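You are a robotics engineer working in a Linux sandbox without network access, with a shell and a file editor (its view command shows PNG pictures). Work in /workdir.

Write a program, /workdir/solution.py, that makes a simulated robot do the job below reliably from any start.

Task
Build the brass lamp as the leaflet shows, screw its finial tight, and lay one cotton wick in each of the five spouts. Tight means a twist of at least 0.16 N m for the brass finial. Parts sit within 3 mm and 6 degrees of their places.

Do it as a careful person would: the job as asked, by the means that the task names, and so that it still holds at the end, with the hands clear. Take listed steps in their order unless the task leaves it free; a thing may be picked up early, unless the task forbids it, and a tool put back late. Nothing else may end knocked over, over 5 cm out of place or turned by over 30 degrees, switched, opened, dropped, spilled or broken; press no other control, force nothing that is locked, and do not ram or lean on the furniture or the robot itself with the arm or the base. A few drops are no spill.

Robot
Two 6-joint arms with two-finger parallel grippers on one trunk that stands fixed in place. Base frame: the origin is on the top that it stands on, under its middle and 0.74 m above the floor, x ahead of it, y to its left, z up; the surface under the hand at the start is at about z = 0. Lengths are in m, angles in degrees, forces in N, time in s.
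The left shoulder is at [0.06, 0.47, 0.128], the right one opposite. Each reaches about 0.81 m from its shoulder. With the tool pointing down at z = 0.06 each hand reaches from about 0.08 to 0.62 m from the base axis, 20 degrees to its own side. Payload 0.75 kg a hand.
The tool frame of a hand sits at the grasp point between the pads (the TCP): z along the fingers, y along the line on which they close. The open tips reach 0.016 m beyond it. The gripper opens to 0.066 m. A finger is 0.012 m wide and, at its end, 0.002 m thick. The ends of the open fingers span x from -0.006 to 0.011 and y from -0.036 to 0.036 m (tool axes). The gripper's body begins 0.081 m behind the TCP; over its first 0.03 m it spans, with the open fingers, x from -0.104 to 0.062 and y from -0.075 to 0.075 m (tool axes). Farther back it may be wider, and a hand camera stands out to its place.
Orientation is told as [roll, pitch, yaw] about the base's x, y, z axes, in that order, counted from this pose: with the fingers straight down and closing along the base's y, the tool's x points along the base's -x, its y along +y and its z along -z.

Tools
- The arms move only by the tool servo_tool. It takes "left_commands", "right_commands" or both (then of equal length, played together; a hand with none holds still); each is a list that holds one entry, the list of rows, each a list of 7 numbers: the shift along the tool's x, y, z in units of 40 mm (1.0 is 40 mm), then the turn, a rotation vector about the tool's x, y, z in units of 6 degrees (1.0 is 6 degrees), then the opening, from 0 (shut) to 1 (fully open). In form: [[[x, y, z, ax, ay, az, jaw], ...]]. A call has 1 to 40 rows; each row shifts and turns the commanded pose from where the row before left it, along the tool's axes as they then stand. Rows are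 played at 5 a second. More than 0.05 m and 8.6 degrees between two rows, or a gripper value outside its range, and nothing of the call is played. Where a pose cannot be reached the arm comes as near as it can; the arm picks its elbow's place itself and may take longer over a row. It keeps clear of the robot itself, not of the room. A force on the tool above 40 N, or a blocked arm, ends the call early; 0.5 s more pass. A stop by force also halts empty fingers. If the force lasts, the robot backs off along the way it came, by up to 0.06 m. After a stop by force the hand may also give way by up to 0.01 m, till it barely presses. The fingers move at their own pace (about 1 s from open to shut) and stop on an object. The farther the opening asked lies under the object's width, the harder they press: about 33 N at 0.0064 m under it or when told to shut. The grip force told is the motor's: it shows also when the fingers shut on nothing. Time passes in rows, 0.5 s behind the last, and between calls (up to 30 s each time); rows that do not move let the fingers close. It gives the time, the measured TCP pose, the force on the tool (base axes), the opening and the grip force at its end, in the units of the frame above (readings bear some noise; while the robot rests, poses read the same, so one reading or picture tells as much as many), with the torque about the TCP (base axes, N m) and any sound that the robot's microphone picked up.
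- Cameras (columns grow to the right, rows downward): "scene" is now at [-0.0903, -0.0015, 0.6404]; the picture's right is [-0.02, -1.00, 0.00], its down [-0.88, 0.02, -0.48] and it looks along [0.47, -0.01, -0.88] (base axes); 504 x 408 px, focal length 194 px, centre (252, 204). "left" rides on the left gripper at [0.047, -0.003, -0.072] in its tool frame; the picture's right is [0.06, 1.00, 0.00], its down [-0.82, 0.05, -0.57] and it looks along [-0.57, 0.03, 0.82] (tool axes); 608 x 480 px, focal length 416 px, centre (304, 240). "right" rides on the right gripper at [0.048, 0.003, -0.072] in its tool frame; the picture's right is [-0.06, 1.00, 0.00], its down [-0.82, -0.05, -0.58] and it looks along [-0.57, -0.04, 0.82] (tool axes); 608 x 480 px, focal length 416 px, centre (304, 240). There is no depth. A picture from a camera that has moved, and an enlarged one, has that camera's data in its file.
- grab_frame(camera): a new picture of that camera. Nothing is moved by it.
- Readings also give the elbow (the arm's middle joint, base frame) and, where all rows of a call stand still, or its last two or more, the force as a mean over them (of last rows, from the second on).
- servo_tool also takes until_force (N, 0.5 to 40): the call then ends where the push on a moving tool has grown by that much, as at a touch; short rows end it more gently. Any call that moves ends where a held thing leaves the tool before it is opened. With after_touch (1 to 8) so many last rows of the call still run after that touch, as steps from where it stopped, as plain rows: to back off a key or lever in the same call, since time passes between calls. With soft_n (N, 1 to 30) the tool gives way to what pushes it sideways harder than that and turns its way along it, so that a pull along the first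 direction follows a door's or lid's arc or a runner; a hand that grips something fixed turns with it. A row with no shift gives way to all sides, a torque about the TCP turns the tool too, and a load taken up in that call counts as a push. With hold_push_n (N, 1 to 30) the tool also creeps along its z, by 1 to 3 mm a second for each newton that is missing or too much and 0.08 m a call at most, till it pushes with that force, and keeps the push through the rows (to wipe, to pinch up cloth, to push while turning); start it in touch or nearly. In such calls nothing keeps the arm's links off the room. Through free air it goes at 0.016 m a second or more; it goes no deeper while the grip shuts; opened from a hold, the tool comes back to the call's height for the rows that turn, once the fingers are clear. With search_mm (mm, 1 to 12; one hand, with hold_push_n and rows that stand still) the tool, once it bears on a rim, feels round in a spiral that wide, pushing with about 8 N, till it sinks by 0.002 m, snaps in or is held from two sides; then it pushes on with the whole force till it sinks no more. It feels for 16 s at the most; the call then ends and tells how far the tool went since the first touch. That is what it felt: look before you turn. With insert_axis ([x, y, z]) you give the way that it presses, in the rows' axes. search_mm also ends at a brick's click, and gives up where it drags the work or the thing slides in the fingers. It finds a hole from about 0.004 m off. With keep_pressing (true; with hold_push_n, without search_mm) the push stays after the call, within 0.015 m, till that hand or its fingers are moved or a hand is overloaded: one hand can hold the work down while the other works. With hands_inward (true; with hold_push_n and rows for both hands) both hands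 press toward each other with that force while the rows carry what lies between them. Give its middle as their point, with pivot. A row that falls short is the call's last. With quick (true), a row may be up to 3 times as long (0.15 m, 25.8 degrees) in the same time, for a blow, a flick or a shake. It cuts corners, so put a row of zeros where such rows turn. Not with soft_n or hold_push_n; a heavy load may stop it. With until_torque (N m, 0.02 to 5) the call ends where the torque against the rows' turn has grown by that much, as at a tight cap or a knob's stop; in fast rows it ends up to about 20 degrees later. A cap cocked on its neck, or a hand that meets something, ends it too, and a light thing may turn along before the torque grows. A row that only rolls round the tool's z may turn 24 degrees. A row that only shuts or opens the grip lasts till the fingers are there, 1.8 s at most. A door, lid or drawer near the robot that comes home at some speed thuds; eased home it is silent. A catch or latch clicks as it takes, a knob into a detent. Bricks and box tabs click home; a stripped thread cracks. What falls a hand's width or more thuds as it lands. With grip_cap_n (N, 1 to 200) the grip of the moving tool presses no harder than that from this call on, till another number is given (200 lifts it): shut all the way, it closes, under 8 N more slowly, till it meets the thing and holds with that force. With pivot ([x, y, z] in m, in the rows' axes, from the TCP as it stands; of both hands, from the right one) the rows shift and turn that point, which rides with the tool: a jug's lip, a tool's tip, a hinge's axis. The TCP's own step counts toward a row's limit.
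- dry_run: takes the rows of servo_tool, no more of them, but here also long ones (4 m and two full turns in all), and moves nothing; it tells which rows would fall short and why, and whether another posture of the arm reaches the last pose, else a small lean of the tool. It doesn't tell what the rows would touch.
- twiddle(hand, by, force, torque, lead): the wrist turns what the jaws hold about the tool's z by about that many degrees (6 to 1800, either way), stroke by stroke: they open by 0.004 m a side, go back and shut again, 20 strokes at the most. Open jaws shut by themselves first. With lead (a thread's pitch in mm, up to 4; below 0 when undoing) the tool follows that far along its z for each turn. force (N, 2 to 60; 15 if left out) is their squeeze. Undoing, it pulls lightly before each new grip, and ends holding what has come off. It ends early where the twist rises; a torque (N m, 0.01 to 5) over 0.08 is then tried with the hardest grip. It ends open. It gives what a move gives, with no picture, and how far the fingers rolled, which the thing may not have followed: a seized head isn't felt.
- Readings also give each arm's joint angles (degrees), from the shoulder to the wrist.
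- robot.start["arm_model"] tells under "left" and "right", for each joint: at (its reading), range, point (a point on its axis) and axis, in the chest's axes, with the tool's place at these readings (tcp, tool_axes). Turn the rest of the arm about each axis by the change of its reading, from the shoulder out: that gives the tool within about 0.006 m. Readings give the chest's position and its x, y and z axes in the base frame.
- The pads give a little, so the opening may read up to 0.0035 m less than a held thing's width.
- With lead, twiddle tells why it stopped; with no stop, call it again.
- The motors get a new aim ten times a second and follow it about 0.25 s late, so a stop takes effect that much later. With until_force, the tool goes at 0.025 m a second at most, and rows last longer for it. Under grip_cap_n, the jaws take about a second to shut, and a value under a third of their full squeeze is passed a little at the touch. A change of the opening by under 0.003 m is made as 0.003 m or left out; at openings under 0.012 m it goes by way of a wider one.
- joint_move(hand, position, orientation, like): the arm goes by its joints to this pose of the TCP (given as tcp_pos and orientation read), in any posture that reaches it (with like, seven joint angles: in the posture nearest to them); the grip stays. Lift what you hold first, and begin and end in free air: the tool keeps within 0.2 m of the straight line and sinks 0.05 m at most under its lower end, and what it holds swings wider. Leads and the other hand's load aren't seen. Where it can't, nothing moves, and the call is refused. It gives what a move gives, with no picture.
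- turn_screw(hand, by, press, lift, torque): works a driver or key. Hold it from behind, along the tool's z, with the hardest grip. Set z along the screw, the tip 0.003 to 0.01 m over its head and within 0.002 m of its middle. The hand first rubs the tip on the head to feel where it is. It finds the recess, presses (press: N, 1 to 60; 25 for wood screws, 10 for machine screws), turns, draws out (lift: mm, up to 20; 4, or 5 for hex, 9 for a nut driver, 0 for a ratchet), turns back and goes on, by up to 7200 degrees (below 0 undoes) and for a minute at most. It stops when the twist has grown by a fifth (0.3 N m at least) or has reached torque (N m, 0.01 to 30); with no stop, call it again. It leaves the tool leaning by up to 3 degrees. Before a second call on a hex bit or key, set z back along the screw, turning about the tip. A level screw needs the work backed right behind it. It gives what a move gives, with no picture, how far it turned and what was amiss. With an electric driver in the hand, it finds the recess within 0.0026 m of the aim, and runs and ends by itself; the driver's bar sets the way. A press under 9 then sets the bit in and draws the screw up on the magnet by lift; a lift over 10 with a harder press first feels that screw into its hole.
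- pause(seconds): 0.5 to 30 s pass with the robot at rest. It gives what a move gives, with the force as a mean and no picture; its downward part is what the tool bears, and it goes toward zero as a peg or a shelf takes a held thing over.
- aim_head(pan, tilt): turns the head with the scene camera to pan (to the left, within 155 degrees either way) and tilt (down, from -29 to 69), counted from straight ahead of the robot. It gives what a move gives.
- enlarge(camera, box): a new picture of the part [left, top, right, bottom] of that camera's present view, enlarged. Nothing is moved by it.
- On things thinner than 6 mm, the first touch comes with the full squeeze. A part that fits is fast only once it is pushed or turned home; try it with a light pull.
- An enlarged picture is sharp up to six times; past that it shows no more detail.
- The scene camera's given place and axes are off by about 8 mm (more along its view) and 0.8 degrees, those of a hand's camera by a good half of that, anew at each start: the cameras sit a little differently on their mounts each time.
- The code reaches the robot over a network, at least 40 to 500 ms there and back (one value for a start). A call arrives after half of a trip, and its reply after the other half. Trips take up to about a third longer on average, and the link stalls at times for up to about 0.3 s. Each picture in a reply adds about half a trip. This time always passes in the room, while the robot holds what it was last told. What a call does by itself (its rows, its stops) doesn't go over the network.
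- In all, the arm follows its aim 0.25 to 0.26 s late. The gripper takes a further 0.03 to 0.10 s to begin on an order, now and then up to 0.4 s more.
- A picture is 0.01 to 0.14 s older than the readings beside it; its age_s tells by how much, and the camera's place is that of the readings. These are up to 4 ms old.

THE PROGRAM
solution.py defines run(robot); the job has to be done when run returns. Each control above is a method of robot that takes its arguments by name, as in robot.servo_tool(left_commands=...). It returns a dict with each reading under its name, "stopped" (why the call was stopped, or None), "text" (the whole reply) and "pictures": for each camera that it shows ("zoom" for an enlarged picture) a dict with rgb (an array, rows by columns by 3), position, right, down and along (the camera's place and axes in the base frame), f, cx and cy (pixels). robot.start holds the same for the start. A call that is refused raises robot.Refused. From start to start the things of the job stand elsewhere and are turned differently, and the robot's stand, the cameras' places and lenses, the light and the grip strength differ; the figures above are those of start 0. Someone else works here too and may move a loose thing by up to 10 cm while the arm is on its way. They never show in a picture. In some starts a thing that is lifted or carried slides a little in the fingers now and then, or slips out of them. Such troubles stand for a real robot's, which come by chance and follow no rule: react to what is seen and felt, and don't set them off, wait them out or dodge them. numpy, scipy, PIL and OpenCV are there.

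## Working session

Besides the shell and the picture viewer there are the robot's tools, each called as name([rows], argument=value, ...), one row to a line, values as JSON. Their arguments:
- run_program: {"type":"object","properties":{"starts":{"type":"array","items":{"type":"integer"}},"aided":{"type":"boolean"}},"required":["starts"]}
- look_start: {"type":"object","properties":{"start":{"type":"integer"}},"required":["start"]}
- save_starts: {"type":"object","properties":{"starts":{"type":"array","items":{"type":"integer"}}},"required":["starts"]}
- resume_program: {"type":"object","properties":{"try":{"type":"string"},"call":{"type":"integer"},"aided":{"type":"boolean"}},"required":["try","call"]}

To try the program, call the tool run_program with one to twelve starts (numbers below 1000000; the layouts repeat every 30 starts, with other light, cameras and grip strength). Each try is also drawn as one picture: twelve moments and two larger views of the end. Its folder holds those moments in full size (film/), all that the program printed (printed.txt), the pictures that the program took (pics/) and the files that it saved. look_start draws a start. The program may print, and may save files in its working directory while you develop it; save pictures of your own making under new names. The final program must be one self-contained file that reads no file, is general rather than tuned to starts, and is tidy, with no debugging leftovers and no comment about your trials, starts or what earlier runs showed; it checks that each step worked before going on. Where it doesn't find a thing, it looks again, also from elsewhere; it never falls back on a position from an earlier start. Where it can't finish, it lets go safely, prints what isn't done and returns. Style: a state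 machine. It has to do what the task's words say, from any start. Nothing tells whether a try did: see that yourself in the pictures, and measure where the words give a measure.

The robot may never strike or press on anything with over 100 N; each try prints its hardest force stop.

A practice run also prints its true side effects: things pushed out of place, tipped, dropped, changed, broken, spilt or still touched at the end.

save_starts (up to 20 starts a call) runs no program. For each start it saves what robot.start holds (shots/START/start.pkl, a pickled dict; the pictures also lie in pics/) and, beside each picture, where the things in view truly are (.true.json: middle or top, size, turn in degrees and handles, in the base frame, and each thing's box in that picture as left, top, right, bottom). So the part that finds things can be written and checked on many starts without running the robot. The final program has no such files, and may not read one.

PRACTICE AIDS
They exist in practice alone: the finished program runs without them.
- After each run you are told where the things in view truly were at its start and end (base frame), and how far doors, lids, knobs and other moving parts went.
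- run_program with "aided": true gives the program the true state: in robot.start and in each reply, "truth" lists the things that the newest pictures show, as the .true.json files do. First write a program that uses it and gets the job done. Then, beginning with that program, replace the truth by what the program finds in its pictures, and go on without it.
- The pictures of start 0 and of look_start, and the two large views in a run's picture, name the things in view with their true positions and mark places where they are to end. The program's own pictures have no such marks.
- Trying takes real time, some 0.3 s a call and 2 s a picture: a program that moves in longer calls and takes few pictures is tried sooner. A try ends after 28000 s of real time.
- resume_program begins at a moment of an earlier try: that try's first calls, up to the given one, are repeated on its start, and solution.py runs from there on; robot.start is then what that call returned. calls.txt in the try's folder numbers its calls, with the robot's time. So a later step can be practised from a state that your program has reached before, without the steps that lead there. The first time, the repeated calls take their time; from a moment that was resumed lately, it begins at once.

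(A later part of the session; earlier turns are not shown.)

```bash
cd /workdir; for s in 18 7 1; do echo "== $s"; grep -E "pressed|turned|pulled|let go|stopped|paused|Setback|heard|plan finial|aligned" runs/015_start$s/printed.txt | awk '/plan finial start/{p=1} p' | grep -v -E "\| time|TEXT|^stopped|paused" | sed -e 's/\[(\[/(/g; s/)\]//g' | cut -c1-180 | head -42; done
```

```text
== 18
[321   669] plan finial start_finial right 0.78 tilt 5.00 goal [ 0.  0. 11.] [ 37.   9. 118.  -0.  47. -12.] [57. 22. 55. -2. 97.  3.]
[336   711] aligned [-0.38  1.45  0.  ] (array([-0.45,  0.89,  0.  ]), 0.0002494126217953582) lean [-1.38 -0.64]
[338   715]    pressed [ 0.27 -0.31  0.88] [7.8, 10.6, 5.2] [-0.17, 0.08, 0.02] w 23.2 (0.328, -0.072, 0.26], 102.0, 1, 0.291 (0.328, -0.073, 0.12], 90.0, 0, 0.229
[340   718]    turned back [ 2.28  0.15 -2.84] [-6.8, -11.6, -7.3] [0.22, -0.05, -0.46] w 22.8 (0.331, -0.071, 0.255], 158.0, 0, 0.286 (0.331, -0.071, 0.12], 116.0, 0, 0.229
[342   722]    turned on [ 4.41 -0.2  -3.94] [-3.6, -6.7, -4.9] [0.02, -0.2, 0.02] w 22.4 (0.33, -0.071, 0.254], -126.0, 0, 0.285 (0.33, -0.071, 0.12], 116.0, 0, 0.229
[344   723]    pulled [ 4.37 -0.19 -3.79] [-7.8, -14.4, -12.6] [0.11, -0.26, 0.01] w 22.4 (0.331, -0.071, 0.254], -126.0, 0, 0.285 (0.33, -0.071, 0.12], 116.0, 0, 0.229
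[348   726]    let go [ 2.74 -0.27  5.11] [4.3, 7.2, 2.1] [-0.2, 0.02, -0.01] w 39.6 (0.331, -0.071, 0.254], -126.0, 0, 0.285 (0.33, -0.071, 0.12], 116.0, 0, 0.229
[352   735]    turned 290 [ 3.66 -2.54  4.91] [-7.3, -14.5, -2.5] [0.15, -0.19, 0.01] w 22.4 (0.33, -0.071, 0.253], -54.0, 0, 0.284 (0.33, -0.071, 0.12], 116.0, 0, 0.229
[357   746]    turned 580 [ 3.59 -2.5   3.99] [-6.1, -12.0, -0.6] [0.07, -0.07, 0.04] w 22.4 (0.33, -0.071, 0.252], 18.0, 0, 0.283 (0.33, -0.071, 0.12], 115.0, 0, 0.229
[362   756]    turned 870 [ 3.69 -3.36  2.89] [-7.4, -15.4, -1.2] [-0.01, -0.16, 0.05] w 22.4 (0.33, -0.072, 0.252], 89.0, 0, 0.283 (0.33, -0.072, 0.12], 115.0, 0, 0.229
[367   767]    turned 1160 [ 3.64 -2.99  2.61] [-8.7, -17.1, -2.0] [0.04, -0.25, 0.01] w 22.4 (0.33, -0.072, 0.251], 162.0, 0, 0.282 (0.33, -0.072, 0.12], 115.0, 0, 0.229
[372   778]    turned 1450 [ 3.66 -2.78 -0.12] [-6.2, -11.5, -1.7] [0.17, -0.28, 0.0] w 22.4 (0.33, -0.072, 0.25], -126.0, 0, 0.281 (0.33, -0.072, 0.12], 115.0, 0, 0.229
[377   788]    turned 1741 [ 3.29 -2.23  0.59] [-6.0, -14.9, -0.6] [0.13, -0.25, 0.07] w 22.4 (0.33, -0.072, 0.249], -54.0, 0, 0.28 (0.33, -0.072, 0.12], 115.0, 0, 0.229
[382   799]    stopped [ 4.06 -2.92 -1.91] [3.9, 5.7, 8.1] [-0.17, 0.1, -0.39] w 22.6 (0.328, -0.076, 0.249], 121.0, 0, 0.28 (0.328, -0.076, 0.12], 111.0, 0, 0.229
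[383   800]    turned 1927 [ 4.07 -2.83 -1.91] [1.2, 3.3, 3.8] [-0.17, 0.05, -0.32] w 22.4 (0.328, -0.076, 0.249], 121.0, 0, 0.28 (0.328, -0.076, 0.12], 111.0, 0, 0.229
[389   808]    stopped [ 0.48 -4.58  3.65] [-7.4, -10.6, -10.2] [0.19, -0.06, -0.38] w 22.4 (0.328, -0.077, 0.249], 114.0, 0, 0.28 (0.328, -0.077, 0.12], 120.0, 0, 0.229
[390   809]    turned 1939 [ 0.49 -4.49  3.75] [-7.4, -10.4, -9.7] [0.2, -0.05, -0.37] w 22.2 (0.328, -0.077, 0.249], 114.0, 0, 0.28 (0.328, -0.077, 0.12], 120.0, 0, 0.229
[396   816]    stopped [-0.3  -4.61  1.52] [-6.5, -9.3, -6.9] [0.21, -0.07, -0.03] w 23.4 (0.328, -0.077, 0.249], 114.0, 0, 0.28 (0.328, -0.077, 0.12], 120.0, 0, 0.229
[397   818]    turned 1959 [-0.19 -4.54  1.62] [-7.9, -8.5, -8.0] [0.15, -0.07, -0.01] w 22.8 (0.328, -0.077, 0.249], 114.0, 0, 0.28 (0.328, -0.077, 0.12], 120.0, 0, 0.229
[403   825]    stopped [-2.24 -0.99  1.42] [-8.0, -9.5, -9.3] [0.1, -0.1, -0.39] w 22.6 (0.321, -0.071, 0.249], 70.0, 0, 0.28 (0.321, -0.071, 0.12], 75.0, 0, 0.229
[404   826]    turned 2014 [-2.03 -0.86  1.52] [-6.7, -8.5, -10.1] [0.05, -0.13, -0.25] w 22.4 (0.321, -0.071, 0.249], 70.0, 0, 0.28 (0.321, -0.071, 0.12], 75.0, 0, 0.229
[410   833]    stopped [-3.33 -0.85  0.33] [-7.2, -9.6, -8.7] [0.23, -0.06, -0.35] w 22.6 (0.324, -0.074, 0.249], 55.0, 0, 0.28 (0.324, -0.074, 0.12], 61.0, 0, 0.229
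[411   834]    turned 2049 [-3.43 -0.87  0.34] [-6.6, -9.8, -10.0] [0.33, -0.1, -0.29] w 22.4 (0.324, -0.074, 0.249], 56.0, 0, 0.28 (0.324, -0.074, 0.12], 61.0, 0, 0.229
[417   841]    stopped [-1.23 -1.76 -0.05] [-7.5, -10.0, -10.1] [0.22, -0.07, 0.02] w 22.6 (0.324, -0.074, 0.249], 56.0, 0, 0.28 (0.324, -0.074, 0.12], 61.0, 0, 0.229
[418   842]    turned 2051 [-1.12 -1.78 -0.05] [-7.5, -9.9, -10.4] [0.25, -0.11, 0.05] w 22.4 (0.324, -0.074, 0.249], 56.0, 0, 0.28 (0.324, -0.074, 0.12], 61.0, 0, 0.229
[424   848]    stopped [-1.61 -0.41  0.77] [-7.5, -9.8, -8.8] [0.17, -0.01, 0.04] w 22.8 (0.324, -0.074, 0.249], 56.0, 0, 0.28 (0.324, -0.074, 0.12], 61.0, 0, 0.229
[425   850]    turned 2053 [-1.48 -0.43  0.76] [2.2, 4.1, 5.3] [0.0, 0.22, 0.09] w 22.4 (0.324, -0.074, 0.249], 56.0, 0, 0.28 (0.324, -0.074, 0.12], 61.0, 0, 0.229
[431   856]    stopped [-2.1   0.07  1.23] [-7.7, -10.7, -5.2] [0.2, -0.06, 0.02] w 22.8 (0.324, -0.074, 0.249], 56.0, 0, 0.28 (0.324, -0.074, 0.12], 61.0, 0, 0.229
[432   857]    turned 2055 [-2.04  0.04  1.25] [-6.8, -10.9, -5.5] [0.23, -0.08, 0.04] w 22.4 (0.324, -0.074, 0.249], 55.0, 0, 0.28 (0.324, -0.074, 0.12], 61.0, 0, 0.229
[438   863]    stopped [-2.65  0.28 -1.23] [-7.3, -9.6, -4.0] [0.19, -0.05, 0.05] w 22.8 (0.324, -0.074, 0.249], 55.0, 0, 0.28 (0.324, -0.074, 0.12], 61.0, 0, 0.229
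[439   864]    turned 2058 [-2.51  0.34 -1.15] [-6.6, -9.8, -3.9] [0.31, -0.06, 0.03] w 22.4 (0.324, -0.074, 0.249], 55.0, 0, 0.28 (0.324, -0.074, 0.12], 61.0, 0, 0.229
[445   871]    stopped [-1.89  0.53  0.08] [-6.4, -10.5, -3.1] [0.19, -0.04, 0.06] w 23.0 (0.324, -0.074, 0.249], 55.0, 0, 0.28 (0.324, -0.074, 0.12], 61.0, 0, 0.229
[446   872]    turned 2060 [-1.88  0.53  0.07] [-6.8, -9.3, -3.0] [0.25, -0.03, 0.03] w 22.4 (0.324, -0.074, 0.249], 55.0, 0, 0.28 (0.324, -0.074, 0.12], 61.0, 0, 0.229
[452   878]    stopped [-2.41  0.65  0.57] [-6.5, -9.0, -3.1] [0.22, -0.09, 0.04] w 23.0 (0.324, -0.074, 0.249], 55.0, 0, 0.28 (0.324, -0.074, 0.12], 61.0, 0, 0.229
[453   880]    turned 2064 [-2.44  0.57  0.57] [-5.8, -8.9, -3.4] [0.27, -0.1, 0.04] w 22.6 (0.324, -0.074, 0.249], 55.0, 0, 0.28 (0.324, -0.074, 0.12], 61.0, 0, 0.229
[459   886]    stopped [-2.64  0.32 -0.52] [-7.7, -9.7, -4.0] [0.21, -0.06, 0.07] w 22.8 (0.324, -0.074, 0.249], 55.0, 0, 0.28 (0.324, -0.074, 0.12], 61.0, 0, 0.229
[460   888]    turned 2067 [-2.64  0.33 -0.52] [-7.1, -8.4, -4.4] [0.29, -0.04, 0.02] w 22.4 (0.324, -0.074, 0.249], 55.0, 0, 0.28 (0.324, -0.074, 0.12], 61.0, 0, 0.229
[466   894]    stopped [-2.58  0.62 -1.12] [-6.9, -10.7, -4.1] [0.2, -0.09, 0.01] w 22.8 (0.324, -0.074, 0.249], 55.0, 0, 0.28 (0.324, -0.074, 0.12], 61.0, 0, 0.229
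[467   895]    turned 2069 [-2.59  0.63 -1.12] [-7.6, -9.4, -3.8] [0.32, -0.09, -0.01] w 22.4 (0.324, -0.074, 0.249], 55.0, 0, 0.28 (0.324, -0.074, 0.12], 61.0, 0, 0.229
[473   902]    stopped [-2.98  0.48  0.49] [-7.2, -10.0, -4.7] [0.22, -0.03, 0.04] w 22.8 (0.324, -0.075, 0.249], 55.0, 0, 0.28 (0.324, -0.075, 0.12], 61.0, 0, 0.229
[474   903]    turned 2072 [-2.97  0.47  0.48] [-7.0, -8.7, -4.7] [0.25, -0.06, 0.06] w 22.4 (0.324, -0.075, 0.249], 55.0, 0, 0.28 (0.324, -0.075, 0.12], 61.0, 0, 0.229
[480   910]    stopped [-3.19  0.46 -0.63] [-8.7, -9.2, -3.3] [0.11, -0.06, 0.08] w 22.8 (0.324, -0.075, 0.249], 55.0, 0, 0.28 (0.324, -0.075, 0.12], 61.0, 0, 0.229
== 7
[534  1078] plan finial start_finial left 1.35 tilt 10.00 goal [ 0.  0. 11.] [-56.   6. 123.  -3.  42.  19.] [-51.  25.  51.   0.  95.   1.]
Setback: the left arm can't go straight there
[555  1133] plan finial start_finial left 4.41 tilt 10.00 goal [ 0.  0. 11.] [-56.   7. 123.  -3.  41.  18.] [-51.  25.  51.   0.  95.   4.]
[568  1165] aligned [ 0.52 -1.03  0.  ] (array([-0.06,  1.  ,  0.  ]), 0.00029715826283720806) lean [ 0.47 -0.06]
[570  1169]    pressed [-0.46  0.06 -1.17] [6.8, -9.8, 4.9] [0.21, 0.09, 0.01] w 22.9 (0.377, 0.077, 0.258], 134.0, 1, 0.29 (0.377, 0.077, 0.12], 90.0, 0, 0.229
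[572  1172]    turned back [ 0.89  0.42 -3.34] [-10.4, 15.7, -8.8] [-0.05, -0.06, -0.07] w 22.6 (0.379, 0.078, 0.256], -151.0, 5, 0.288 (0.377, 0.077, 0.12], 90.0, 0, 0.229
[574  1175]    turned on [-1.24 -0.9  -5.2 ] [-13.1, 12.4, -9.2] [-0.08, -0.18, 0.09] w 22.6 (0.377, 0.077, 0.254], 45.0, 0, 0.285 (0.377, 0.077, 0.12], 90.0, 0, 0.229
[576  1177]    pulled [-0.36 -1.3  -4.87] [-13.7, 13.5, -12.3] [-0.32, -0.3, 0.01] w 22.6 (0.378, 0.076, 0.255], 45.0, 0, 0.286 (0.378, 0.076, 0.121], 90.0, 0, 0.23
[580  1180]    let go [ 0.37 -1.22  6.53] [11.6, -12.6, 6.7] [0.13, 0.11, 0.01] w 39.5 (0.377, 0.077, 0.254], 45.0, 0, 0.285 (0.377, 0.077, 0.12], 90.0, 0, 0.229
[584  1188]    turned 165 [-0.93 -1.4   4.38] [-13.8, 11.8, -11.8] [-0.23, -0.19, 0.09] w 23.4 (0.378, 0.076, 0.254], -120.0, 0, 0.285 (0.378, 0.076, 0.12], 90.0, 0, 0.229
[589  1198]    turned 329 [-0.96 -1.35  8.39] [-10.9, 10.0, 0.7] [-0.15, -0.21, 0.11] w 22.1 (0.378, 0.076, 0.253], 78.0, 0, 0.285 (0.378, 0.076, 0.12], 90.0, 0, 0.229
[594  1208]    turned 494 [-1.32 -1.58  4.6 ] [-10.4, 9.6, -0.8] [0.01, -0.11, 0.09] w 23.4 (0.378, 0.076, 0.253], -87.0, 0, 0.284 (0.378, 0.076, 0.12], 90.0, 0, 0.229
[599  1217]    turned 659 [-1.35 -1.55  5.31] [-9.6, 8.6, -0.3] [-0.27, -0.27, 0.08] w 22.4 (0.378, 0.076, 0.253], 116.0, 0, 0.284 (0.378, 0.076, 0.12], 90.0, 0, 0.229
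[604  1227]    turned 823 [-3.22 -3.02  3.2 ] [-11.0, 9.5, -1.6] [-0.29, -0.27, 0.09] w 23.4 (0.378, 0.076, 0.252], -49.0, 0, 0.283 (0.378, 0.076, 0.12], 90.0, 0, 0.229
[609  1237]    turned 988 [-2.98 -2.56  2.7 ] [-12.0, 10.2, -2.9] [-0.19, -0.25, 0.1] w 22.6 (0.378, 0.076, 0.252], 152.0, 0, 0.283 (0.378, 0.076, 0.12], 90.0, 0, 0.229
[614  1247]    turned 1153 [-3.53 -3.4   0.3 ] [-12.3, 9.9, -9.9] [-0.25, -0.23, 0.1] w 23.4 (0.378, 0.076, 0.251], -14.0, 0, 0.282 (0.378, 0.076, 0.12], 90.0, 0, 0.229
[619  1257]    turned 1318 [-2.94 -2.97  1.6 ] [-12.4, 8.5, -1.8] [-0.26, -0.25, 0.06] w 22.6 (0.378, 0.076, 0.251], -172.0, 0, 0.282 (0.378, 0.076, 0.12], 90.0, 0, 0.229
[624  1267]    turned 1483 [-3.9  -3.46 -0.06] [-9.8, 7.6, -2.6] [0.02, -0.01, 0.04] w 23.4 (0.378, 0.076, 0.25], 23.0, 0, 0.281 (0.378, 0.076, 0.12], 90.0, 0, 0.229
[629  1276]    turned 1648 [-3.74 -3.54  1.12] [-13.0, 9.8, -1.6] [-0.28, -0.24, 0.09] w 22.6 (0.378, 0.076, 0.25], -135.0, 0, 0.281 (0.378, 0.076, 0.12], 90.0, 0, 0.229
[634  1286]    turned 1813 [-3.76 -3.28 -0.18] [-12.9, 8.9, -0.7] [-0.1, 0.0, 0.11] w 23.4 (0.378, 0.076, 0.249], 59.0, 0, 0.28 (0.378, 0.076, 0.12], 90.0, 0, 0.229
[639  1296]    turned 1978 [-3.99 -3.66 -0.88] [-12.2, 8.7, -2.3] [-0.22, -0.26, 0.12] w 22.6 (0.378, 0.076, 0.249], -100.0, 0, 0.28 (0.378, 0.076, 0.12], 90.0, 0, 0.229
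[644  1306]    stopped [-2.97 -0.9  -0.89] [1.8, -0.8, 7.5] [0.26, 0.24, -0.33] w 22.6 (0.377, 0.078, 0.249], -179.0, 0, 0.28 (0.377, 0.078, 0.12], 87.0, 0, 0.229
[645  1307]    turned 2077 [-2.94 -1.12 -0.88] [2.6, -3.2, 9.8] [0.33, 0.19, -0.27] w 22.6 (0.377, 0.078, 0.249], -178.0, 0, 0.28 (0.377, 0.078, 0.12], 87.0, 0, 0.229
[651  1318]    stopped [-20.47 -11.71   5.29] [1.4, -10.9, 2.6] [0.32, -0.06, 0.04] w 0.0 (0.365, 0.092, 0.25], 150.0, 1, 0.281 (0.364, 0.09, 0.122], 63.0, 1, 0.231
[652  1319]    turned 2223 [-20.97 -12.21   5.1 ] [0.7, -9.7, 4.1] [0.35, -0.08, 0.02] w 0.0 (0.365, 0.092, 0.25], 150.0, 1, 0.281 (0.364, 0.09, 0.121], 63.0, 1, 0.231
Setback: the finial isn't between the fingers
[674  1368]    stopped [0.84 2.29 1.39] [2.9, -2.2, 7.3] [-0.05, -0.06, -0.41] w 22.4 (0.363, 0.087, 0.249], 140.0, 0, 0.28 (0.363, 0.087, 0.12], 62.0, 0, 0.229
[675  1369]    turned 2252 [0.76 2.29 1.39] [2.4, -1.5, 4.6] [0.02, 0.07, -0.34] w 22.1 (0.363, 0.087, 0.249], 141.0, 0, 0.28 (0.363, 0.087, 0.12], 62.0, 0, 0.229
[681  1377]    stopped [-1.18  0.44  2.72] [5.0, -6.1, 8.4] [0.2, 0.13, -0.17] w 22.9 (0.363, 0.087, 0.249], 141.0, 0, 0.28 (0.363, 0.087, 0.12], 63.0, 0, 0.229
[682  1378]    turned 2254 [-1.2   0.34  2.73] [3.1, -4.0, 3.8] [0.12, 0.16, -0.15] w 22.6 (0.363, 0.087, 0.249], 141.0, 0, 0.28 (0.363, 0.087, 0.12], 63.0, 0, 0.229
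[688  1386]    stopped [-0.61  2.75 -1.26] [2.2, -1.9, 7.7] [-0.07, -0.05, -0.12] w 23.1 (0.364, 0.087, 0.249], 140.0, 0, 0.28 (0.364, 0.087, 0.121], 62.0, 0, 0.229
[689  1387]    turned 2256 [-0.8   2.87 -1.37] [1.7, -2.7, 6.1] [0.02, -0.08, -0.15] w 22.9 (0.364, 0.087, 0.249], 140.0, 0, 0.28 (0.364, 0.087, 0.12], 62.0, 0, 0.229
[695  1394]    stopped [-0.33  0.08 -3.04] [5.7, -8.2, 9.9] [0.11, 0.1, -0.1] w 23.7 (0.364, 0.087, 0.249], 140.0, 0, 0.28 (0.364, 0.087, 0.12], 62.0, 0, 0.229
[696  1396]    turned 2258 [-0.25 -0.02 -3.13] [7.4, -7.8, 10.7] [0.15, 0.2, -0.1] w 23.1 (0.364, 0.087, 0.249], 140.0, 0, 0.28 (0.364, 0.087, 0.12], 62.0, 0, 0.229
[702  1404]    stopped [-0.16 -0.37 -3.55] [2.2, -1.4, 1.6] [0.04, 0.05, -0.11] w 23.4 (0.364, 0.087, 0.249], 140.0, 0, 0.28 (0.364, 0.087, 0.12], 62.0, 0, 0.229
[703  1405]    turned 2261 [-0.15 -0.37 -3.55] [1.5, -2.9, 1.9] [0.06, 0.15, -0.11] w 23.4 (0.364, 0.087, 0.249], 140.0, 0, 0.28 (0.364, 0.087, 0.12], 62.0, 0, 0.229
[709  1412]    stopped [ 0.53  0.03 -1.72] [1.1, -1.6, 2.8] [0.07, 0.03, -0.16] w 23.4 (0.364, 0.087, 0.249], 140.0, 0, 0.28 (0.364, 0.087, 0.12], 62.0, 0, 0.229
[710  1414]    turned 2263 [ 0.54  0.04 -1.72] [1.3, -1.8, 1.0] [0.05, 0.03, -0.13] w 23.1 (0.364, 0.087, 0.249], 140.0, 0, 0.28 (0.364, 0.087, 0.12], 62.0, 0, 0.229
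[716  1421]    stopped [ 0.16  0.28 -1.05] [0.8, -1.6, 1.5] [0.06, 0.03, -0.16] w 23.9 (0.364, 0.087, 0.249], 141.0, 0, 0.28 (0.364, 0.087, 0.12], 62.0, 0, 0.229
[717  1422]    turned 2266 [ 0.22  0.29 -1.05] [1.9, -0.9, 1.3] [0.02, 0.19, -0.15] w 23.1 (0.364, 0.087, 0.249], 141.0, 0, 0.28 (0.364, 0.087, 0.12], 62.0, 0, 0.229
[723  1429]    stopped [ 0.34  1.05 -1.55] [2.0, -1.9, 1.5] [0.1, 0.14, -0.09] w 23.4 (0.364, 0.087, 0.249], 141.0, 0, 0.28 (0.364, 0.087, 0.12], 62.0, 0, 0.229
[724  1430]    turned 2269 [ 0.35  1.05 -1.56] [1.7, -1.9, 1.7] [0.1, 0.16, -0.13] w 23.1 (0.364, 0.087, 0.249], 141.0, 0, 0.28 (0.364, 0.087, 0.12], 62.0, 0, 0.229
== 1
[330   744] plan finial start_finial left 0.53 tilt 0.00 goal [ 0.  0. 11.] [-65.   1. 129.  -3.  49. -56.] [-60.  18.  61.  -3. 100.   1.]
[346   798] aligned [ 2.03 -2.76  0.  ] (array([0.13, 0.99, 0.  ]), 0.0003027830035632204) lean [ 1.22 -1.11]
[348   803]    pressed [-0.45 -0.15 -0.02] [6.0, -10.9, 5.7] [0.26, 0.1, -0.03] w 23.2 (0.277, 0.078, 0.26], 55.0, 3, 0.292 (0.277, 0.078, 0.12], 90.0, 0, 0.229
[350   806]    turned back [ 1.53 -0.47 -0.57] [-5.2, 10.7, -3.9] [-0.12, -0.11, -0.02] w 23.2 (0.28, 0.076, 0.26], -155.0, 1, 0.291 (0.277, 0.078, 0.12], 90.0, 0, 0.229
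[352   810]    turned on [-0.39 -1.32 -0.38] [-4.5, 5.4, 0.7] [-0.09, -0.01, -0.01] w 23.2 (0.279, 0.076, 0.26], -95.0, 1, 0.291 (0.277, 0.078, 0.12], 90.0, 0, 0.229
[354   813]    pulled [ 0.64 -1.98  3.66] [-5.9, 10.4, -8.3] [-0.23, -0.06, -0.05] w 23.2 (0.28, 0.075, 0.264], -95.0, 1, 0.295 (0.277, 0.078, 0.12], 90.0, 0, 0.229
[358   820]    pressed [ 2.09 -0.86 -0.19] [5.6, -9.6, 7.5] [0.06, 0.02, -0.05] w 23.2 (0.278, 0.078, 0.26], 55.0, 2, 0.291 (0.277, 0.078, 0.12], 90.0, 0, 0.229
[360   823]    turned back [-1.08 -1.24 -5.3 ] [-2.0, 5.6, -2.7] [0.16, -0.06, -0.5] w 22.8 (0.277, 0.078, 0.255], 153.0, 0, 0.286 (0.277, 0.078, 0.12], 90.0, 0, 0.229
[362   828]    turned on [ 1.08 -0.99 -6.1 ] [-3.6, 7.3, -7.3] [-0.28, -0.18, 0.09] w 22.4 (0.277, 0.078, 0.254], -141.0, 0, 0.285 (0.277, 0.078, 0.12], 90.0, 0, 0.229
[364   830]    pulled [ 0.83 -1.01 -5.87] [-6.0, 11.2, -9.2] [-0.34, -0.08, 0.05] w 22.4 (0.277, 0.078, 0.254], -141.0, 0, 0.285 (0.277, 0.078, 0.12], 90.0, 0, 0.229
[368   833]    let go [ 2.19 -1.14  1.16] [3.9, -8.2, 3.6] [0.03, -0.05, -0.01] w 39.6 (0.277, 0.078, 0.254], -141.0, 0, 0.285 (0.277, 0.078, 0.12], 90.0, 0, 0.229
[372   844]    turned 300 [-0.06 -0.27  0.56] [2.9, -6.6, 1.9] [-0.01, 0.08, 0.03] w 22.4 (0.277, 0.078, 0.253], -69.0, 0, 0.284 (0.277, 0.078, 0.121], 90.0, 0, 0.229
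[377   856]    turned 599 [-0.78  0.18  1.77] [0.4, -3.7, -0.5] [0.0, -0.07, 0.03] w 22.4 (0.277, 0.078, 0.252], 3.0, 0, 0.283 (0.277, 0.078, 0.12], 90.0, 0, 0.229
[382   868]    turned 899 [-0.66 -0.01  1.37] [4.1, -6.5, 0.0] [-0.05, 0.04, 0.06] w 23.2 (0.277, 0.078, 0.252], 64.0, 0, 0.283 (0.277, 0.078, 0.12], 90.0, 0, 0.229
[387   880]    turned 1199 [-0.28 -0.33  1.25] [6.2, -12.4, 5.6] [0.4, -0.05, 0.04] w 23.2 (0.277, 0.078, 0.251], 125.0, 0, 0.282 (0.277, 0.078, 0.12], 90.0, 0, 0.229
[392   893]    turned 1498 [-0.74  0.16  0.46] [3.6, -9.6, 4.1] [0.17, -0.06, 0.05] w 22.4 (0.277, 0.078, 0.25], -176.0, 0, 0.281 (0.277, 0.078, 0.12], 90.0, 0, 0.229
[397   904]    turned 1798 [-1.79  0.59 -0.05] [3.5, -4.6, 1.9] [-0.22, 0.02, 0.04] w 23.2 (0.277, 0.078, 0.249], -114.0, 0, 0.28 (0.277, 0.078, 0.12], 90.0, 0, 0.229
[402   915]    stopped [-1.9   1.21 -0.17] [1.6, 0.0, 1.5] [0.07, 0.01, -0.26] w 22.6 (0.277, 0.078, 0.249], 129.0, 0, 0.28 (0.277, 0.078, 0.12], 90.0, 0, 0.229
[403   917]    turned 1935 [-1.93  1.17 -0.17] [0.7, -1.8, 2.6] [0.17, -0.07, -0.23] w 22.4 (0.277, 0.078, 0.249], 129.0, 0, 0.28 (0.277, 0.078, 0.12], 90.0, 0, 0.229
[409   926]    stopped [-0.49 -0.29 -0.64] [-1.5, 0.5, -0.3] [0.1, 0.09, -0.12] w 23.2 (0.277, 0.078, 0.249], 125.0, 0, 0.28 (0.277, 0.078, 0.12], 90.0, 0, 0.229
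[410   927]    turned 1941 [-0.47 -0.37 -0.63] [-0.8, 2.2, -0.5] [0.06, 0.12, -0.09] w 23.0 (0.277, 0.078, 0.249], 125.0, 0, 0.28 (0.277, 0.078, 0.12], 90.0, 0, 0.229
[416   935]    stopped [-0.14  0.97 -1.24] [-1.1, 0.1, -0.2] [-0.13, -0.19, -0.35] w 22.6 (0.277, 0.078, 0.249], 117.0, 0, 0.28 (0.277, 0.078, 0.12], 90.0, 0, 0.229
[417   937]    turned 1945 [-0.12  0.96 -1.25] [1.0, 0.6, 0.2] [-0.11, -0.01, -0.31] w 22.4 (0.277, 0.078, 0.249], 117.0, 0, 0.28 (0.277, 0.078, 0.12], 90.0, 0, 0.229
[423   945]    stopped [-0.83  0.18  0.02] [-0.5, 1.7, -0.2] [-0.05, -0.1, -0.42] w 22.6 (0.277, 0.078, 0.249], 107.0, 0, 0.28 (0.277, 0.078, 0.12], 90.0, 0, 0.229
[424   946]    turned 1959 [-0.82  0.17  0.01] [-0.4, 1.6, -0.9] [-0.12, -0.15, -0.33] w 22.4 (0.277, 0.078, 0.249], 107.0, 0, 0.28 (0.277, 0.078, 0.12], 90.0, 0, 0.229
[430   955]    stopped [-0.62  0.71  0.14] [0.0, 0.3, 0.3] [-0.1, 0.0, -0.1] w 23.2 (0.277, 0.078, 0.249], 107.0, 0, 0.28 (0.277, 0.078, 0.12], 90.0, 0, 0.229
[431   956]    turned 1983 [-0.6   0.7   0.04] [0.9, 1.0, 0.0] [-0.04, 0.03, -0.06] w 23.0 (0.277, 0.078, 0.249], 107.0, 0, 0.28 (0.277, 0.078, 0.12], 90.0, 0, 0.229
[437   965]    stopped [-2.65 -3.09 -0.55] [1.9, -6.2, -0.1] [0.09, 0.12, -0.17] w 22.0 (0.277, 0.079, 0.249], 107.0, 0, 0.28 (0.277, 0.079, 0.121], 90.0, 0, 0.229
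[438   966]    turned 2006 [-2.17 -2.46 -0.62] [0.3, -4.0, 1.9] [-0.08, 0.05, -0.13] w 20.6 (0.279, 0.081, 0.249], 109.0, 0, 0.28 (0.279, 0.081, 0.12], 92.0, 0, 0.229
[444   975]    stopped [-6.76 -1.66  1.16] [-2.3, 3.0, -1.8] [-0.13, -0.03, 0.01] w 0.0 (0.291, 0.081, 0.249], 101.0, 0, 0.28 (0.291, 0.081, 0.12], 84.0, 0, 0.229
[445   977]    turned 2077 [-6.73 -1.65  1.27] [-1.7, 2.9, -2.1] [-0.18, -0.08, -0.01] w 0.0 (0.291, 0.081, 0.249], 101.0, 0, 0.28 (0.291, 0.081, 0.12], 84.0, 0, 0.229
Setback: the finial isn't between the fingers
[465  1018]    stopped [0.39 1.42 1.58] [1.3, -0.8, 1.3] [-0.04, 0.05, -0.26] w 22.8 (0.289, 0.083, 0.249], 102.0, 0, 0.28 (0.289, 0.083, 0.12], 85.0, 0, 0.229
[466  1020]    turned 2081 [0.42 1.52 1.58] [1.2, -2.3, 1.5] [0.05, 0.19, -0.21] w 22.8 (0.289, 0.083, 0.249], 102.0, 0, 0.28 (0.289, 0.083, 0.12], 85.0, 0, 0.229
[472  1028]    stopped [-4.87 -3.77  0.51] [3.0, -8.2, 5.5] [0.14, 0.05, -0.2] w 21.6 (0.289, 0.083, 0.249], 101.0, 0, 0.28 (0.289, 0.083, 0.12], 85.0, 0, 0.229
[473  1029]    turned 2111 [-4.73 -3.89  0.51] [3.7, -8.2, 7.6] [0.21, 0.14, -0.21] w 21.2 (0.289, 0.083, 0.249], 102.0, 0, 0.28 (0.289, 0.083, 0.12], 85.0, 0, 0.229
[479  1038]    stopped [-5.02 -3.35 -1.17] [3.8, -9.9, 8.9] [0.17, 0.13, -0.13] w 21.8 (0.289, 0.083, 0.249], 101.0, 0, 0.28 (0.289, 0.083, 0.12], 85.0, 0, 0.229
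[480  1040]    turned 2142 [-5.06 -3.58 -1.27] [3.8, -10.4, 8.5] [0.15, 0.12, -0.17] w 21.2 (0.289, 0.083, 0.249], 102.0, 0, 0.28 (0.289, 0.083, 0.12], 85.0, 0, 0.229
[486  1048]    stopped [-1.33 -4.03 -1.42] [3.0, -3.4, -0.4] [-0.08, 0.4, -0.07] w 20.0 (0.289, 0.086, 0.249], 102.0, 0, 0.28 (0.289, 0.086, 0.121], 85.0, 0, 0.229
[487  1049]    turned 2146 [-0.9 -3.7 -1.4] [3.2, -5.7, 2.3] [-0.12, 0.17, -0.12] w 19.8 (0.289, 0.086, 0.249], 102.0, 0, 0.28 (0.289, 0.086, 0.12], 85.0, 0, 0.229
[493  1058]    stopped [-14.64  -5.19   3.46] [-7.0, 2.7, -0.7] [-0.21, -0.4, 0.15] w 0.0 (0.296, 0.085, 0.25], 99.0, 1, 0.281 (0.293, 0.086, 0.122], 83.0, 1, 0.232
[494  1060]    turned 2218 [-14.93  -5.19   3.46] [-6.4, 3.0, -1.9] [-0.25, -0.27, 0.11] w 0.0 (0.295, 0.085, 0.25], 99.0, 1, 0.281 (0.293, 0.086, 0.122], 83.0, 1, 0.232
```

```bash
cd /workdir; sed -n 75,240p runs/015_start4/printed.txt | cut -c1-190
```

```text
[ 88   184] aligned [-2.17 -2.34  0.  ] (array([ 0.99, -0.17, -0.  ]), 0.0002630144575394235) lean [0.49 0.55]
[ 90   188]   down to -6.5 [-2.11  0.33  5.72] [0. 0.] [1.2, -12.0, 3.0]
[ 91   188]   sight right sup 0.76 n 64 rod 0.00 0.253 miss -1.29 (model -1.44) lean 0.3 (0.4) dz 0.5 [0.78 0.62]
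[ 93   191]   down to -7.3 [-0.23  1.36 -1.34] [-0.  0.] [-0.2, -2.2, 1.3]
[ 94   193]   down to -18.8 [-0.11  1.58  6.12] [-0.  0.] [-1.2, 0.4, 8.2]
[ 96   196]   down to -19.2 [-0.9   1.11  1.09] [-0.59  0.54] [1.7, -2.2, 2.3]
[ 97   198]   down to -30.7 [-0.74  1.29 -0.86] [-0.59  0.54] [1.4, -0.4, 0.5]
[ 98   200]   down to -80.7 [-0.66  0.87 -1.11] [-0.59  0.54] [0.1, -1.7, 0.5]
[ 99   203]   down to -130.7 [-0.25  0.4  -0.92] [-0.59  0.54] [0.9, -0.1, 1.4]
[100   204]   down to -152.0 [-0.55  1.    0.27] [-0.59  0.54] [1.0, -1.2, 2.2]
[103   207] seated 0.53 [-0.31  0.51 -0.83]
[103   207] STATE choose
[103   207] plan vase piece thread left 0.59 tilt 35.00 goal [0. 0. 1.] [ -55.   17.  108.   41.   62. -106.] [-75.  16.  92.  37.  74. -95.]
[103   207] STATE pick
[106   223] close look 0.91 [-1.25 -0.82 -0.61] [ 0.39 -0.32  1.32]
[108   227] at grasp [ 0.33 -0.65  0.04]
[109   229] closed 0.00 23.14 16.10
Setback: the vase piece isn't in the fingers as it should be
[109   229] STATE recover
[112   233] STATE survey
[116   237] foot again 0.73 65 [ 0.03 -0.01 -0.08]
[116   237]    foot [257.32  69.52  28.  ] 0.00 0.00
[116   237]    oil dish [ 285.37 -111.31   24.63] 0.23 0.97
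[116   237]    vase piece [303.22 240.91  34.49] 0.11 1.03
[116   237]    stem bead [144.2  343.66  21.89] 0.15 1.02
[116   237]    flared piece [232.38 207.53  24.59] 0.04 1.00
[116   237]    top sleeve [77.34 29.2   8.87] 0.06 0.97
[116   237]    small collar [215.32 291.55  17.52] 0.12 0.94
[116   237]    finial [ 76.66 143.36  13.12] 90.61 0.79
[116   237]    wick [147.71 -35.98  23.2 ] 90.00 0.00
[116   237]    wick [147.35 -71.15  23.2 ] 90.00 0.00
[116   237]    wick [ 147.78 -106.35   23.2 ] 90.00 0.00
[116   237]    wick [ 147.8  -141.53   23.2 ] 90.00 0.00
[116   237]    wick [ 147.44 -176.8    23.2 ] 90.00 0.00
[116   237] STATE calibrate_arms
[116   237] STATE choose
[116   237] plan vase piece thread left 0.54 tilt 35.00 goal [0. 0. 1.] [ -56.   16.  109.   32.   77. -128.] [ -75.   20.   87.   35.   81. -101.]
[116   237] STATE pick
[118   248] close look 0.92 [-1.27 -1.41 -0.42] [ 0.23 -0.22  1.03]
[120   252] at grasp [-0.09 -0.32  0.5 ]
[121   253] closed 22.50 23.14 19.70
[123   254] in hand 0.70 0.70 113 [ 0.84  0.06 -1.  ] [-0.33  0.9   0.23] 22.50
[123   254] STATE thread
[125   260] in hand 0.71 0.71 108 [ 0.41 -0.4   0.83] [ 0.38 -0.76 -0.27] 22.40
[127   262]   sight left sup 0.76 n 108 rod 0.00 0.000 miss -0.06 (model -0.05) lean -0.3 (-0.3) dz -0.1 [ 0.39 -0.92]
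[129   267]   sight right sup 0.77 n 78 rod 0.20 0.199 miss -0.22 (model -0.98) lean 0.2 (0.1) dz 0.7 [0.99 0.14]
[131   270]   sight right sup 0.81 n 77 rod -0.10 0.212 miss 0.25 (model -0.30) lean 0.3 (0.4) dz 1.1 [0.78 0.62]
[131   270] aligned [-2.88 -3.57  0.  ] (array([-0.4 ,  0.92,  0.  ]), 0.0006610173641403775) lean [0.17 0.28]
[133   273]   down to -6.5 [-0.67  0.95  1.72] [0. 0.] [1.8, -7.4, 1.2]
[134   275]   down to -18.0 [-0.94  0.6   5.18] [0. 0.] [3.1, -10.0, 5.4]
[136   278]   down to -19.3 [0.33 0.94 7.04] [0.8 0. ] [1.0, -10.5, 4.4]
[138   281]   down to -18.8 [-1.94  1.26  0.87] [-0.59  0.54] [3.7, -10.0, 2.4]
[139   283]   down to -30.3 [-1.88  0.82  2.39] [-0.59  0.54] [1.2, -3.2, 1.5]
[140   285]   down to -41.8 [-0.58  1.42 -0.08] [-0.59  0.54] [-0.2, -0.4, 1.2]
[141   287]   down to -53.3 [-0.19  1.66  0.41] [-0.59  0.54] [1.5, -1.7, 2.5]
[142   289]   down to -64.8 [-0.5   1.83  0.27] [-0.59  0.54] [2.1, 0.8, 2.1]
[143   291]   down to -114.8 [-0.2   1.78  0.96] [-0.59  0.54] [1.7, -0.9, 0.8]
[144   293]   down to -141.0 [-0.15  1.93 -0.15] [-0.59  0.54] [2.6, 0.1, 2.2]
[147   296] seated 0.52 [ 1.6   1.98 -0.79]
[147   296] STATE choose
[147   296] plan small collar thread left 0.67 tilt 30.00 goal [0. 0. 1.] [ -66.   -0.  139.   35.   59. -127.] [-72.  12.  94.  31.  70. -81.]
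[147   296] STATE pick
[149   302] close look 1.05 [-2.2  -2.01  0.46] [ 0.62 -0.64  1.4 ]
[151   306] at grasp [-0.18 -0.52  0.25]
[152   308] closed 39.10 40.00 19.80
[154   309] in hand 0.92 0.92 103 [ 0.2  -0.09  0.24] [ 0.29  0.46 -0.17] 39.10
[154   309] STATE thread
[155   313]    TEXT servo_tool ['stopped in row 4 (left hand): the held thing left the tool; the commanded pose is now the measured one']
Setback: the left arm was stopped: stopped in row 4 (left hand): the held thing left the tool; the commanded pose is now the measured one
[155   313] STATE recover
[159   318] STATE survey
[164   326] foot again 0.72 65 [-0.15 -0.09 -0.08]
[164   326]    foot [257.17  69.42  28.  ] 0.00 0.00
[164   326]    oil dish [ 285.38 -111.33   24.62] 0.25 0.97
[164   326]    stem bead [144.17 343.7   21.86] 0.13 1.01
[164   326]    flared piece [232.37 207.53  24.58] 0.06 0.99
[164   326]    top sleeve [77.35 29.21  8.88] 0.06 0.97
[164   326]    small collar [222.36 270.47  17.51] 0.13 0.95
[164   326]    finial [ 76.72 143.47  13.09] 90.62 0.78
[164   326]    wick [147.71 -36.    23.2 ] 90.00 0.00
[164   326]    wick [147.35 -71.13  23.2 ] 90.00 0.00
[164   326]    wick [ 147.78 -106.38   23.2 ] 90.00 0.00
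[164   326]    wick [ 147.79 -141.55   23.2 ] 90.00 0.00
[164   326]    wick [ 147.47 -176.8    23.2 ] 90.00 0.00
[164   326] STATE calibrate_arms
[164   326] STATE choose
[164   326] plan small collar thread left 0.71 tilt 30.00 goal [0. 0. 1.] [-23.   1. 137. -39.  55. 126.] [-47.  12.  94. -32.  70.  86.]
[164   326] STATE pick
[166   337] close look 1.06 [-1.23  0.18  0.15] [-0.8   0.73 -2.2 ]
[168   340] at grasp [-0.09 -0.03  0.63]
[169   342] closed 39.10 40.00 20.10
[171   343] in hand 0.73 0.73 103 [-0.25 -0.13 -0.03] [ 0.03  0.38 -0.02] 39.10
[171   343] STATE thread
[173   349] in hand 0.78 0.78 103 [0.01 0.05 0.05] [-0.13  0.13  0.08] 39.10
[175   350]   sight left sup 0.80 n 103 rod -0.40 0.184 miss 0.70 (model 0.29) lean 0.6 (0.6) dz 0.0 [-0.9   0.44]
[177   356]   sight right sup 0.82 n 59 rod 0.00 0.230 miss -2.47 (model 1.04) lean -0.1 (-0.5) dz 0.9 [0.79 0.61]
[177   356] aligned [-0.8  -0.31  0.  ] (array([-0.1 ,  0.99,  0.  ]), 0.00033008745767111803) lean [-0.36  0.2 ]
[179   359]   down to -6.5 [-0.08  0.67  2.11] [0. 0.] [6.0, -8.0, 2.2]
[180   362]   down to -18.0 [0.67 0.06 0.29] [0. 0.] [0.5, -0.4, 3.0]
[181   363]   down to -29.5 [-0.41  0.19  2.56] [0. 0.] [7.1, -6.3, 1.5]
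[183   366]   down to -33.4 [ 0.12  0.14 -0.9 ] [0.8 0. ] [-0.2, -1.5, 2.0]
[184   369]   down to -83.4 [ 0.41  0.31 -1.2 ] [0.8 0. ] [1.6, -0.9, 2.9]
[185   370]   down to -96.0 [0.46 0.14 0.6 ] [0.8 0. ] [0.5, -0.3, 2.7]
[188   373] seated 0.60 [ 0.87  0.14 -0.25]
[188   373] STATE choose
[188   373] plan stem bead thread left 0.98 tilt 25.00 goal [0. 0. 1.] [-47.  -2. 139.   1.  70.   5.] [-71.  21.  77.  24.  90.  79.]
[188   373] STATE pick
[190   379] close look 0.99 [-1.74 -1.    0.35] [ 0.32  0.36 -1.7 ]
[192   383] at grasp [-0.39 -1.03  0.03]
[193   385] closed 29.30 29.68 20.10
[195   386] in hand 0.91 0.91 75 [ 0.51 -1.07 -1.12] [ 0.16 -0.4   0.07] 29.30
[195   386] STATE thread
[197   392] in hand 0.62 0.46 76 [-1.02  0.11  0.35] [-0.31 -2.23 -0.15] 29.30
[199   394]   sight right sup 0.86 n 46 rod -0.10 0.214 miss 2.48 (model 0.45) lean -1.1 (0.4) dz 0.1 [0.79 0.62]
[201   400]   sight right sup 0.87 n 39 rod 0.30 0.231 miss -0.72 (model -0.01) lean -1.3 (-1.1) dz 0.4 [ 0.93 -0.37]
[201   400] aligned [-1.88 -2.19  0.  ] (array([-0.14,  0.99,  0.  ]), 0.0003497670278171588) lean [-1.37  0.05]
[203   403]   down to -6.5 [-0.27  0.37  3.51] [0. 0.] [2.9, -10.7, 2.5]
[204   403]   sight right sup 0.77 n 37 rod -0.10 0.221 miss 0.19 (model -0.39) lean 0.1 (-0.0) dz -0.1 [ 0.93 -0.38]
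[206   406]   down to -9.5 [-0.69  0.63  6.76] [0. 0.] [5.2, -10.3, 3.7]
[207   406]   sight right sup 0.76 n 38 rod -0.30 0.220 miss -0.94 (model -0.88) lean -0.8 (-0.6) dz -0.2 [ 0.93 -0.38]
[209   410]   down to -9.2 [-0.05  2.53  9.08] [0.45 1.11] [3.2, -9.8, 3.8]
[210   410]   sight right sup 0.76 n 39 rod 0.00 0.222 miss -0.84 (model -1.00) lean -0.7 (-0.6) dz -0.1 [ 0.93 -0.38]
[212   413]   down to -6.7 [-1.03 -0.07  5.97] [-0.45 -1.11] [3.6, -10.4, 5.2]
[213   413]   sight right sup 0.77 n 38 rod 0.10 0.220 miss -0.89 (model -0.93) lean -0.5 (-0.4) dz -0.2 [ 0.93 -0.38]
[215   416]   down to -7.2 [-0.54  0.35  5.17] [0. 0.] [3.4, -12.0, 3.0]
[216   416]   sight right sup 0.74 n 38 rod 0.20 0.222 miss -0.73 (model -0.63) lean -0.2 (-0.2) dz -0.4 [ 0.93 -0.38]
[218   420]   down to -8.5 [0.8  2.84 8.42] [0.83 2.04] [3.7, -10.8, 7.0]
[219   420]   sight right sup 0.73 n 39 rod 0.00 0.228 miss -0.34 (model -0.33) lean -0.2 (-0.4) dz -0.1 [ 0.93 -0.38]
[221   424]   down to -6.6 [-2.27 -1.27  6.56] [-0.83 -2.04] [3.9, -10.7, 4.8]
[222   424]   sight right sup 0.81 n 38 rod -0.10 0.232 miss -1.67 (model -1.62) lean -0.2 (-0.3) dz -0.4 [ 0.93 -0.38]
[224   427]   down to -6.5 [0.05 2.35 6.31] [0.23 0.56] [3.1, -10.1, 4.6]
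[225   427]   sight right sup 0.74 n 39 rod 0.00 0.227 miss -0.62 (model -0.85) lean -0.4 (-0.4) dz -0.3 [ 0.93 -0.38]
[227   430]   down to -6.7 [-1.94  0.37  6.67] [-0.23 -0.56] [3.3, -12.2, 3.6]
[228   430]   sight right sup 0.81 n 38 rod -0.10 0.222 miss -1.98 (model -1.93) lean 0.1 (-0.3) dz -0.5 [ 0.93 -0.38]
[230   433]   down to -6.6 [1.29 4.64 6.42] [1.21 2.96] [3.3, -11.2, 4.9]
[231   433]   sight right sup 0.75 n 40 rod -0.20 0.223 miss -0.66 (model -0.57) lean -0.5 (-0.4) dz -0.0 [ 0.93 -0.38]
[233   437]   down to -6.6 [-3.06 -1.86  6.56] [-1.21 -2.96] [3.3, -10.8, 4.5]
Setback: the stem bead doesn't go down the rod
[233   437] STATE recover
[234   438] STATE put_back
[239   451] STATE survey
[244   457] foot again 0.71 65 [ 0.02  0.02 -0.09]
[244   457]    foot [257.19  69.44  28.  ] 0.00 0.00
[244   457]    oil dish [ 285.39 -111.31   24.63] 0.26 0.97
[244   457]    stem bead [145.13 343.33  21.89] 0.09 1.01
[244   457]    flared piece [232.38 207.56  24.56] 0.04 0.99
[244   457]    top sleeve [77.35 29.22  8.87] 0.06 0.98
[244   457]    finial [ 76.37 143.41  13.15] 90.53 0.78
[244   457]    wick [147.7  -35.98  23.2 ] 90.00 0.00
[244   457]    wick [147.35 -71.1   23.2 ] 90.00 0.00
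[244   457]    wick [ 147.77 -106.31   23.2 ] 90.00 0.00
[244   457]    wick [ 147.79 -141.52   23.2 ] 90.00 0.00
[244   457]    wick [ 147.46 -176.79   23.2 ] 90.00 0.00
[244   457] STATE calibrate_arms
[244   457] STATE choose
[244   457] plan stem bead thread left 0.99 tilt 25.00 goal [0. 0. 1.] [-47.  -2. 139.   1.  70.   5.] [-48.  21.  77. -25.  90. -74.]
[244   457] STATE pick
[246   465] close look 1.03 [-1.82 -0.94  0.59] [ 0.44  0.44 -0.42]
[248   469] at grasp [ 0.11 -0.73  0.84]
[249   470] closed 29.30 29.68 20.10
[251   472] in hand 0.88 0.86 76 [ 0.27 -0.52 -0.5 ] [ 0.11 -0.72  0.05] 29.30
[251   472] STATE thread
[253   477] in hand 0.50 0.29 76 [-1.28  0.12  0.69] [-0.33 -2.36 -0.17] 29.30
[256   483]   sight right sup 0.92 n 89 rod 0.20 0.269 miss -2.09 (model -1.73) lean -0.1 (-0.6) dz 0.7 [ 0.6 -0.8]
[258   489]   sight right sup 0.93 n 44 rod 0.10 0.222 miss -1.25 (model -0.10) lean 2.6 (0.0) dz 1.6 [0.79 0.62]
[258   489] aligned [-1.21 -1.54  0.  ] (array([ 0.99, -0.13, -0.  ]), 0.0002518858553420589) lean [1.91 1.58]
```

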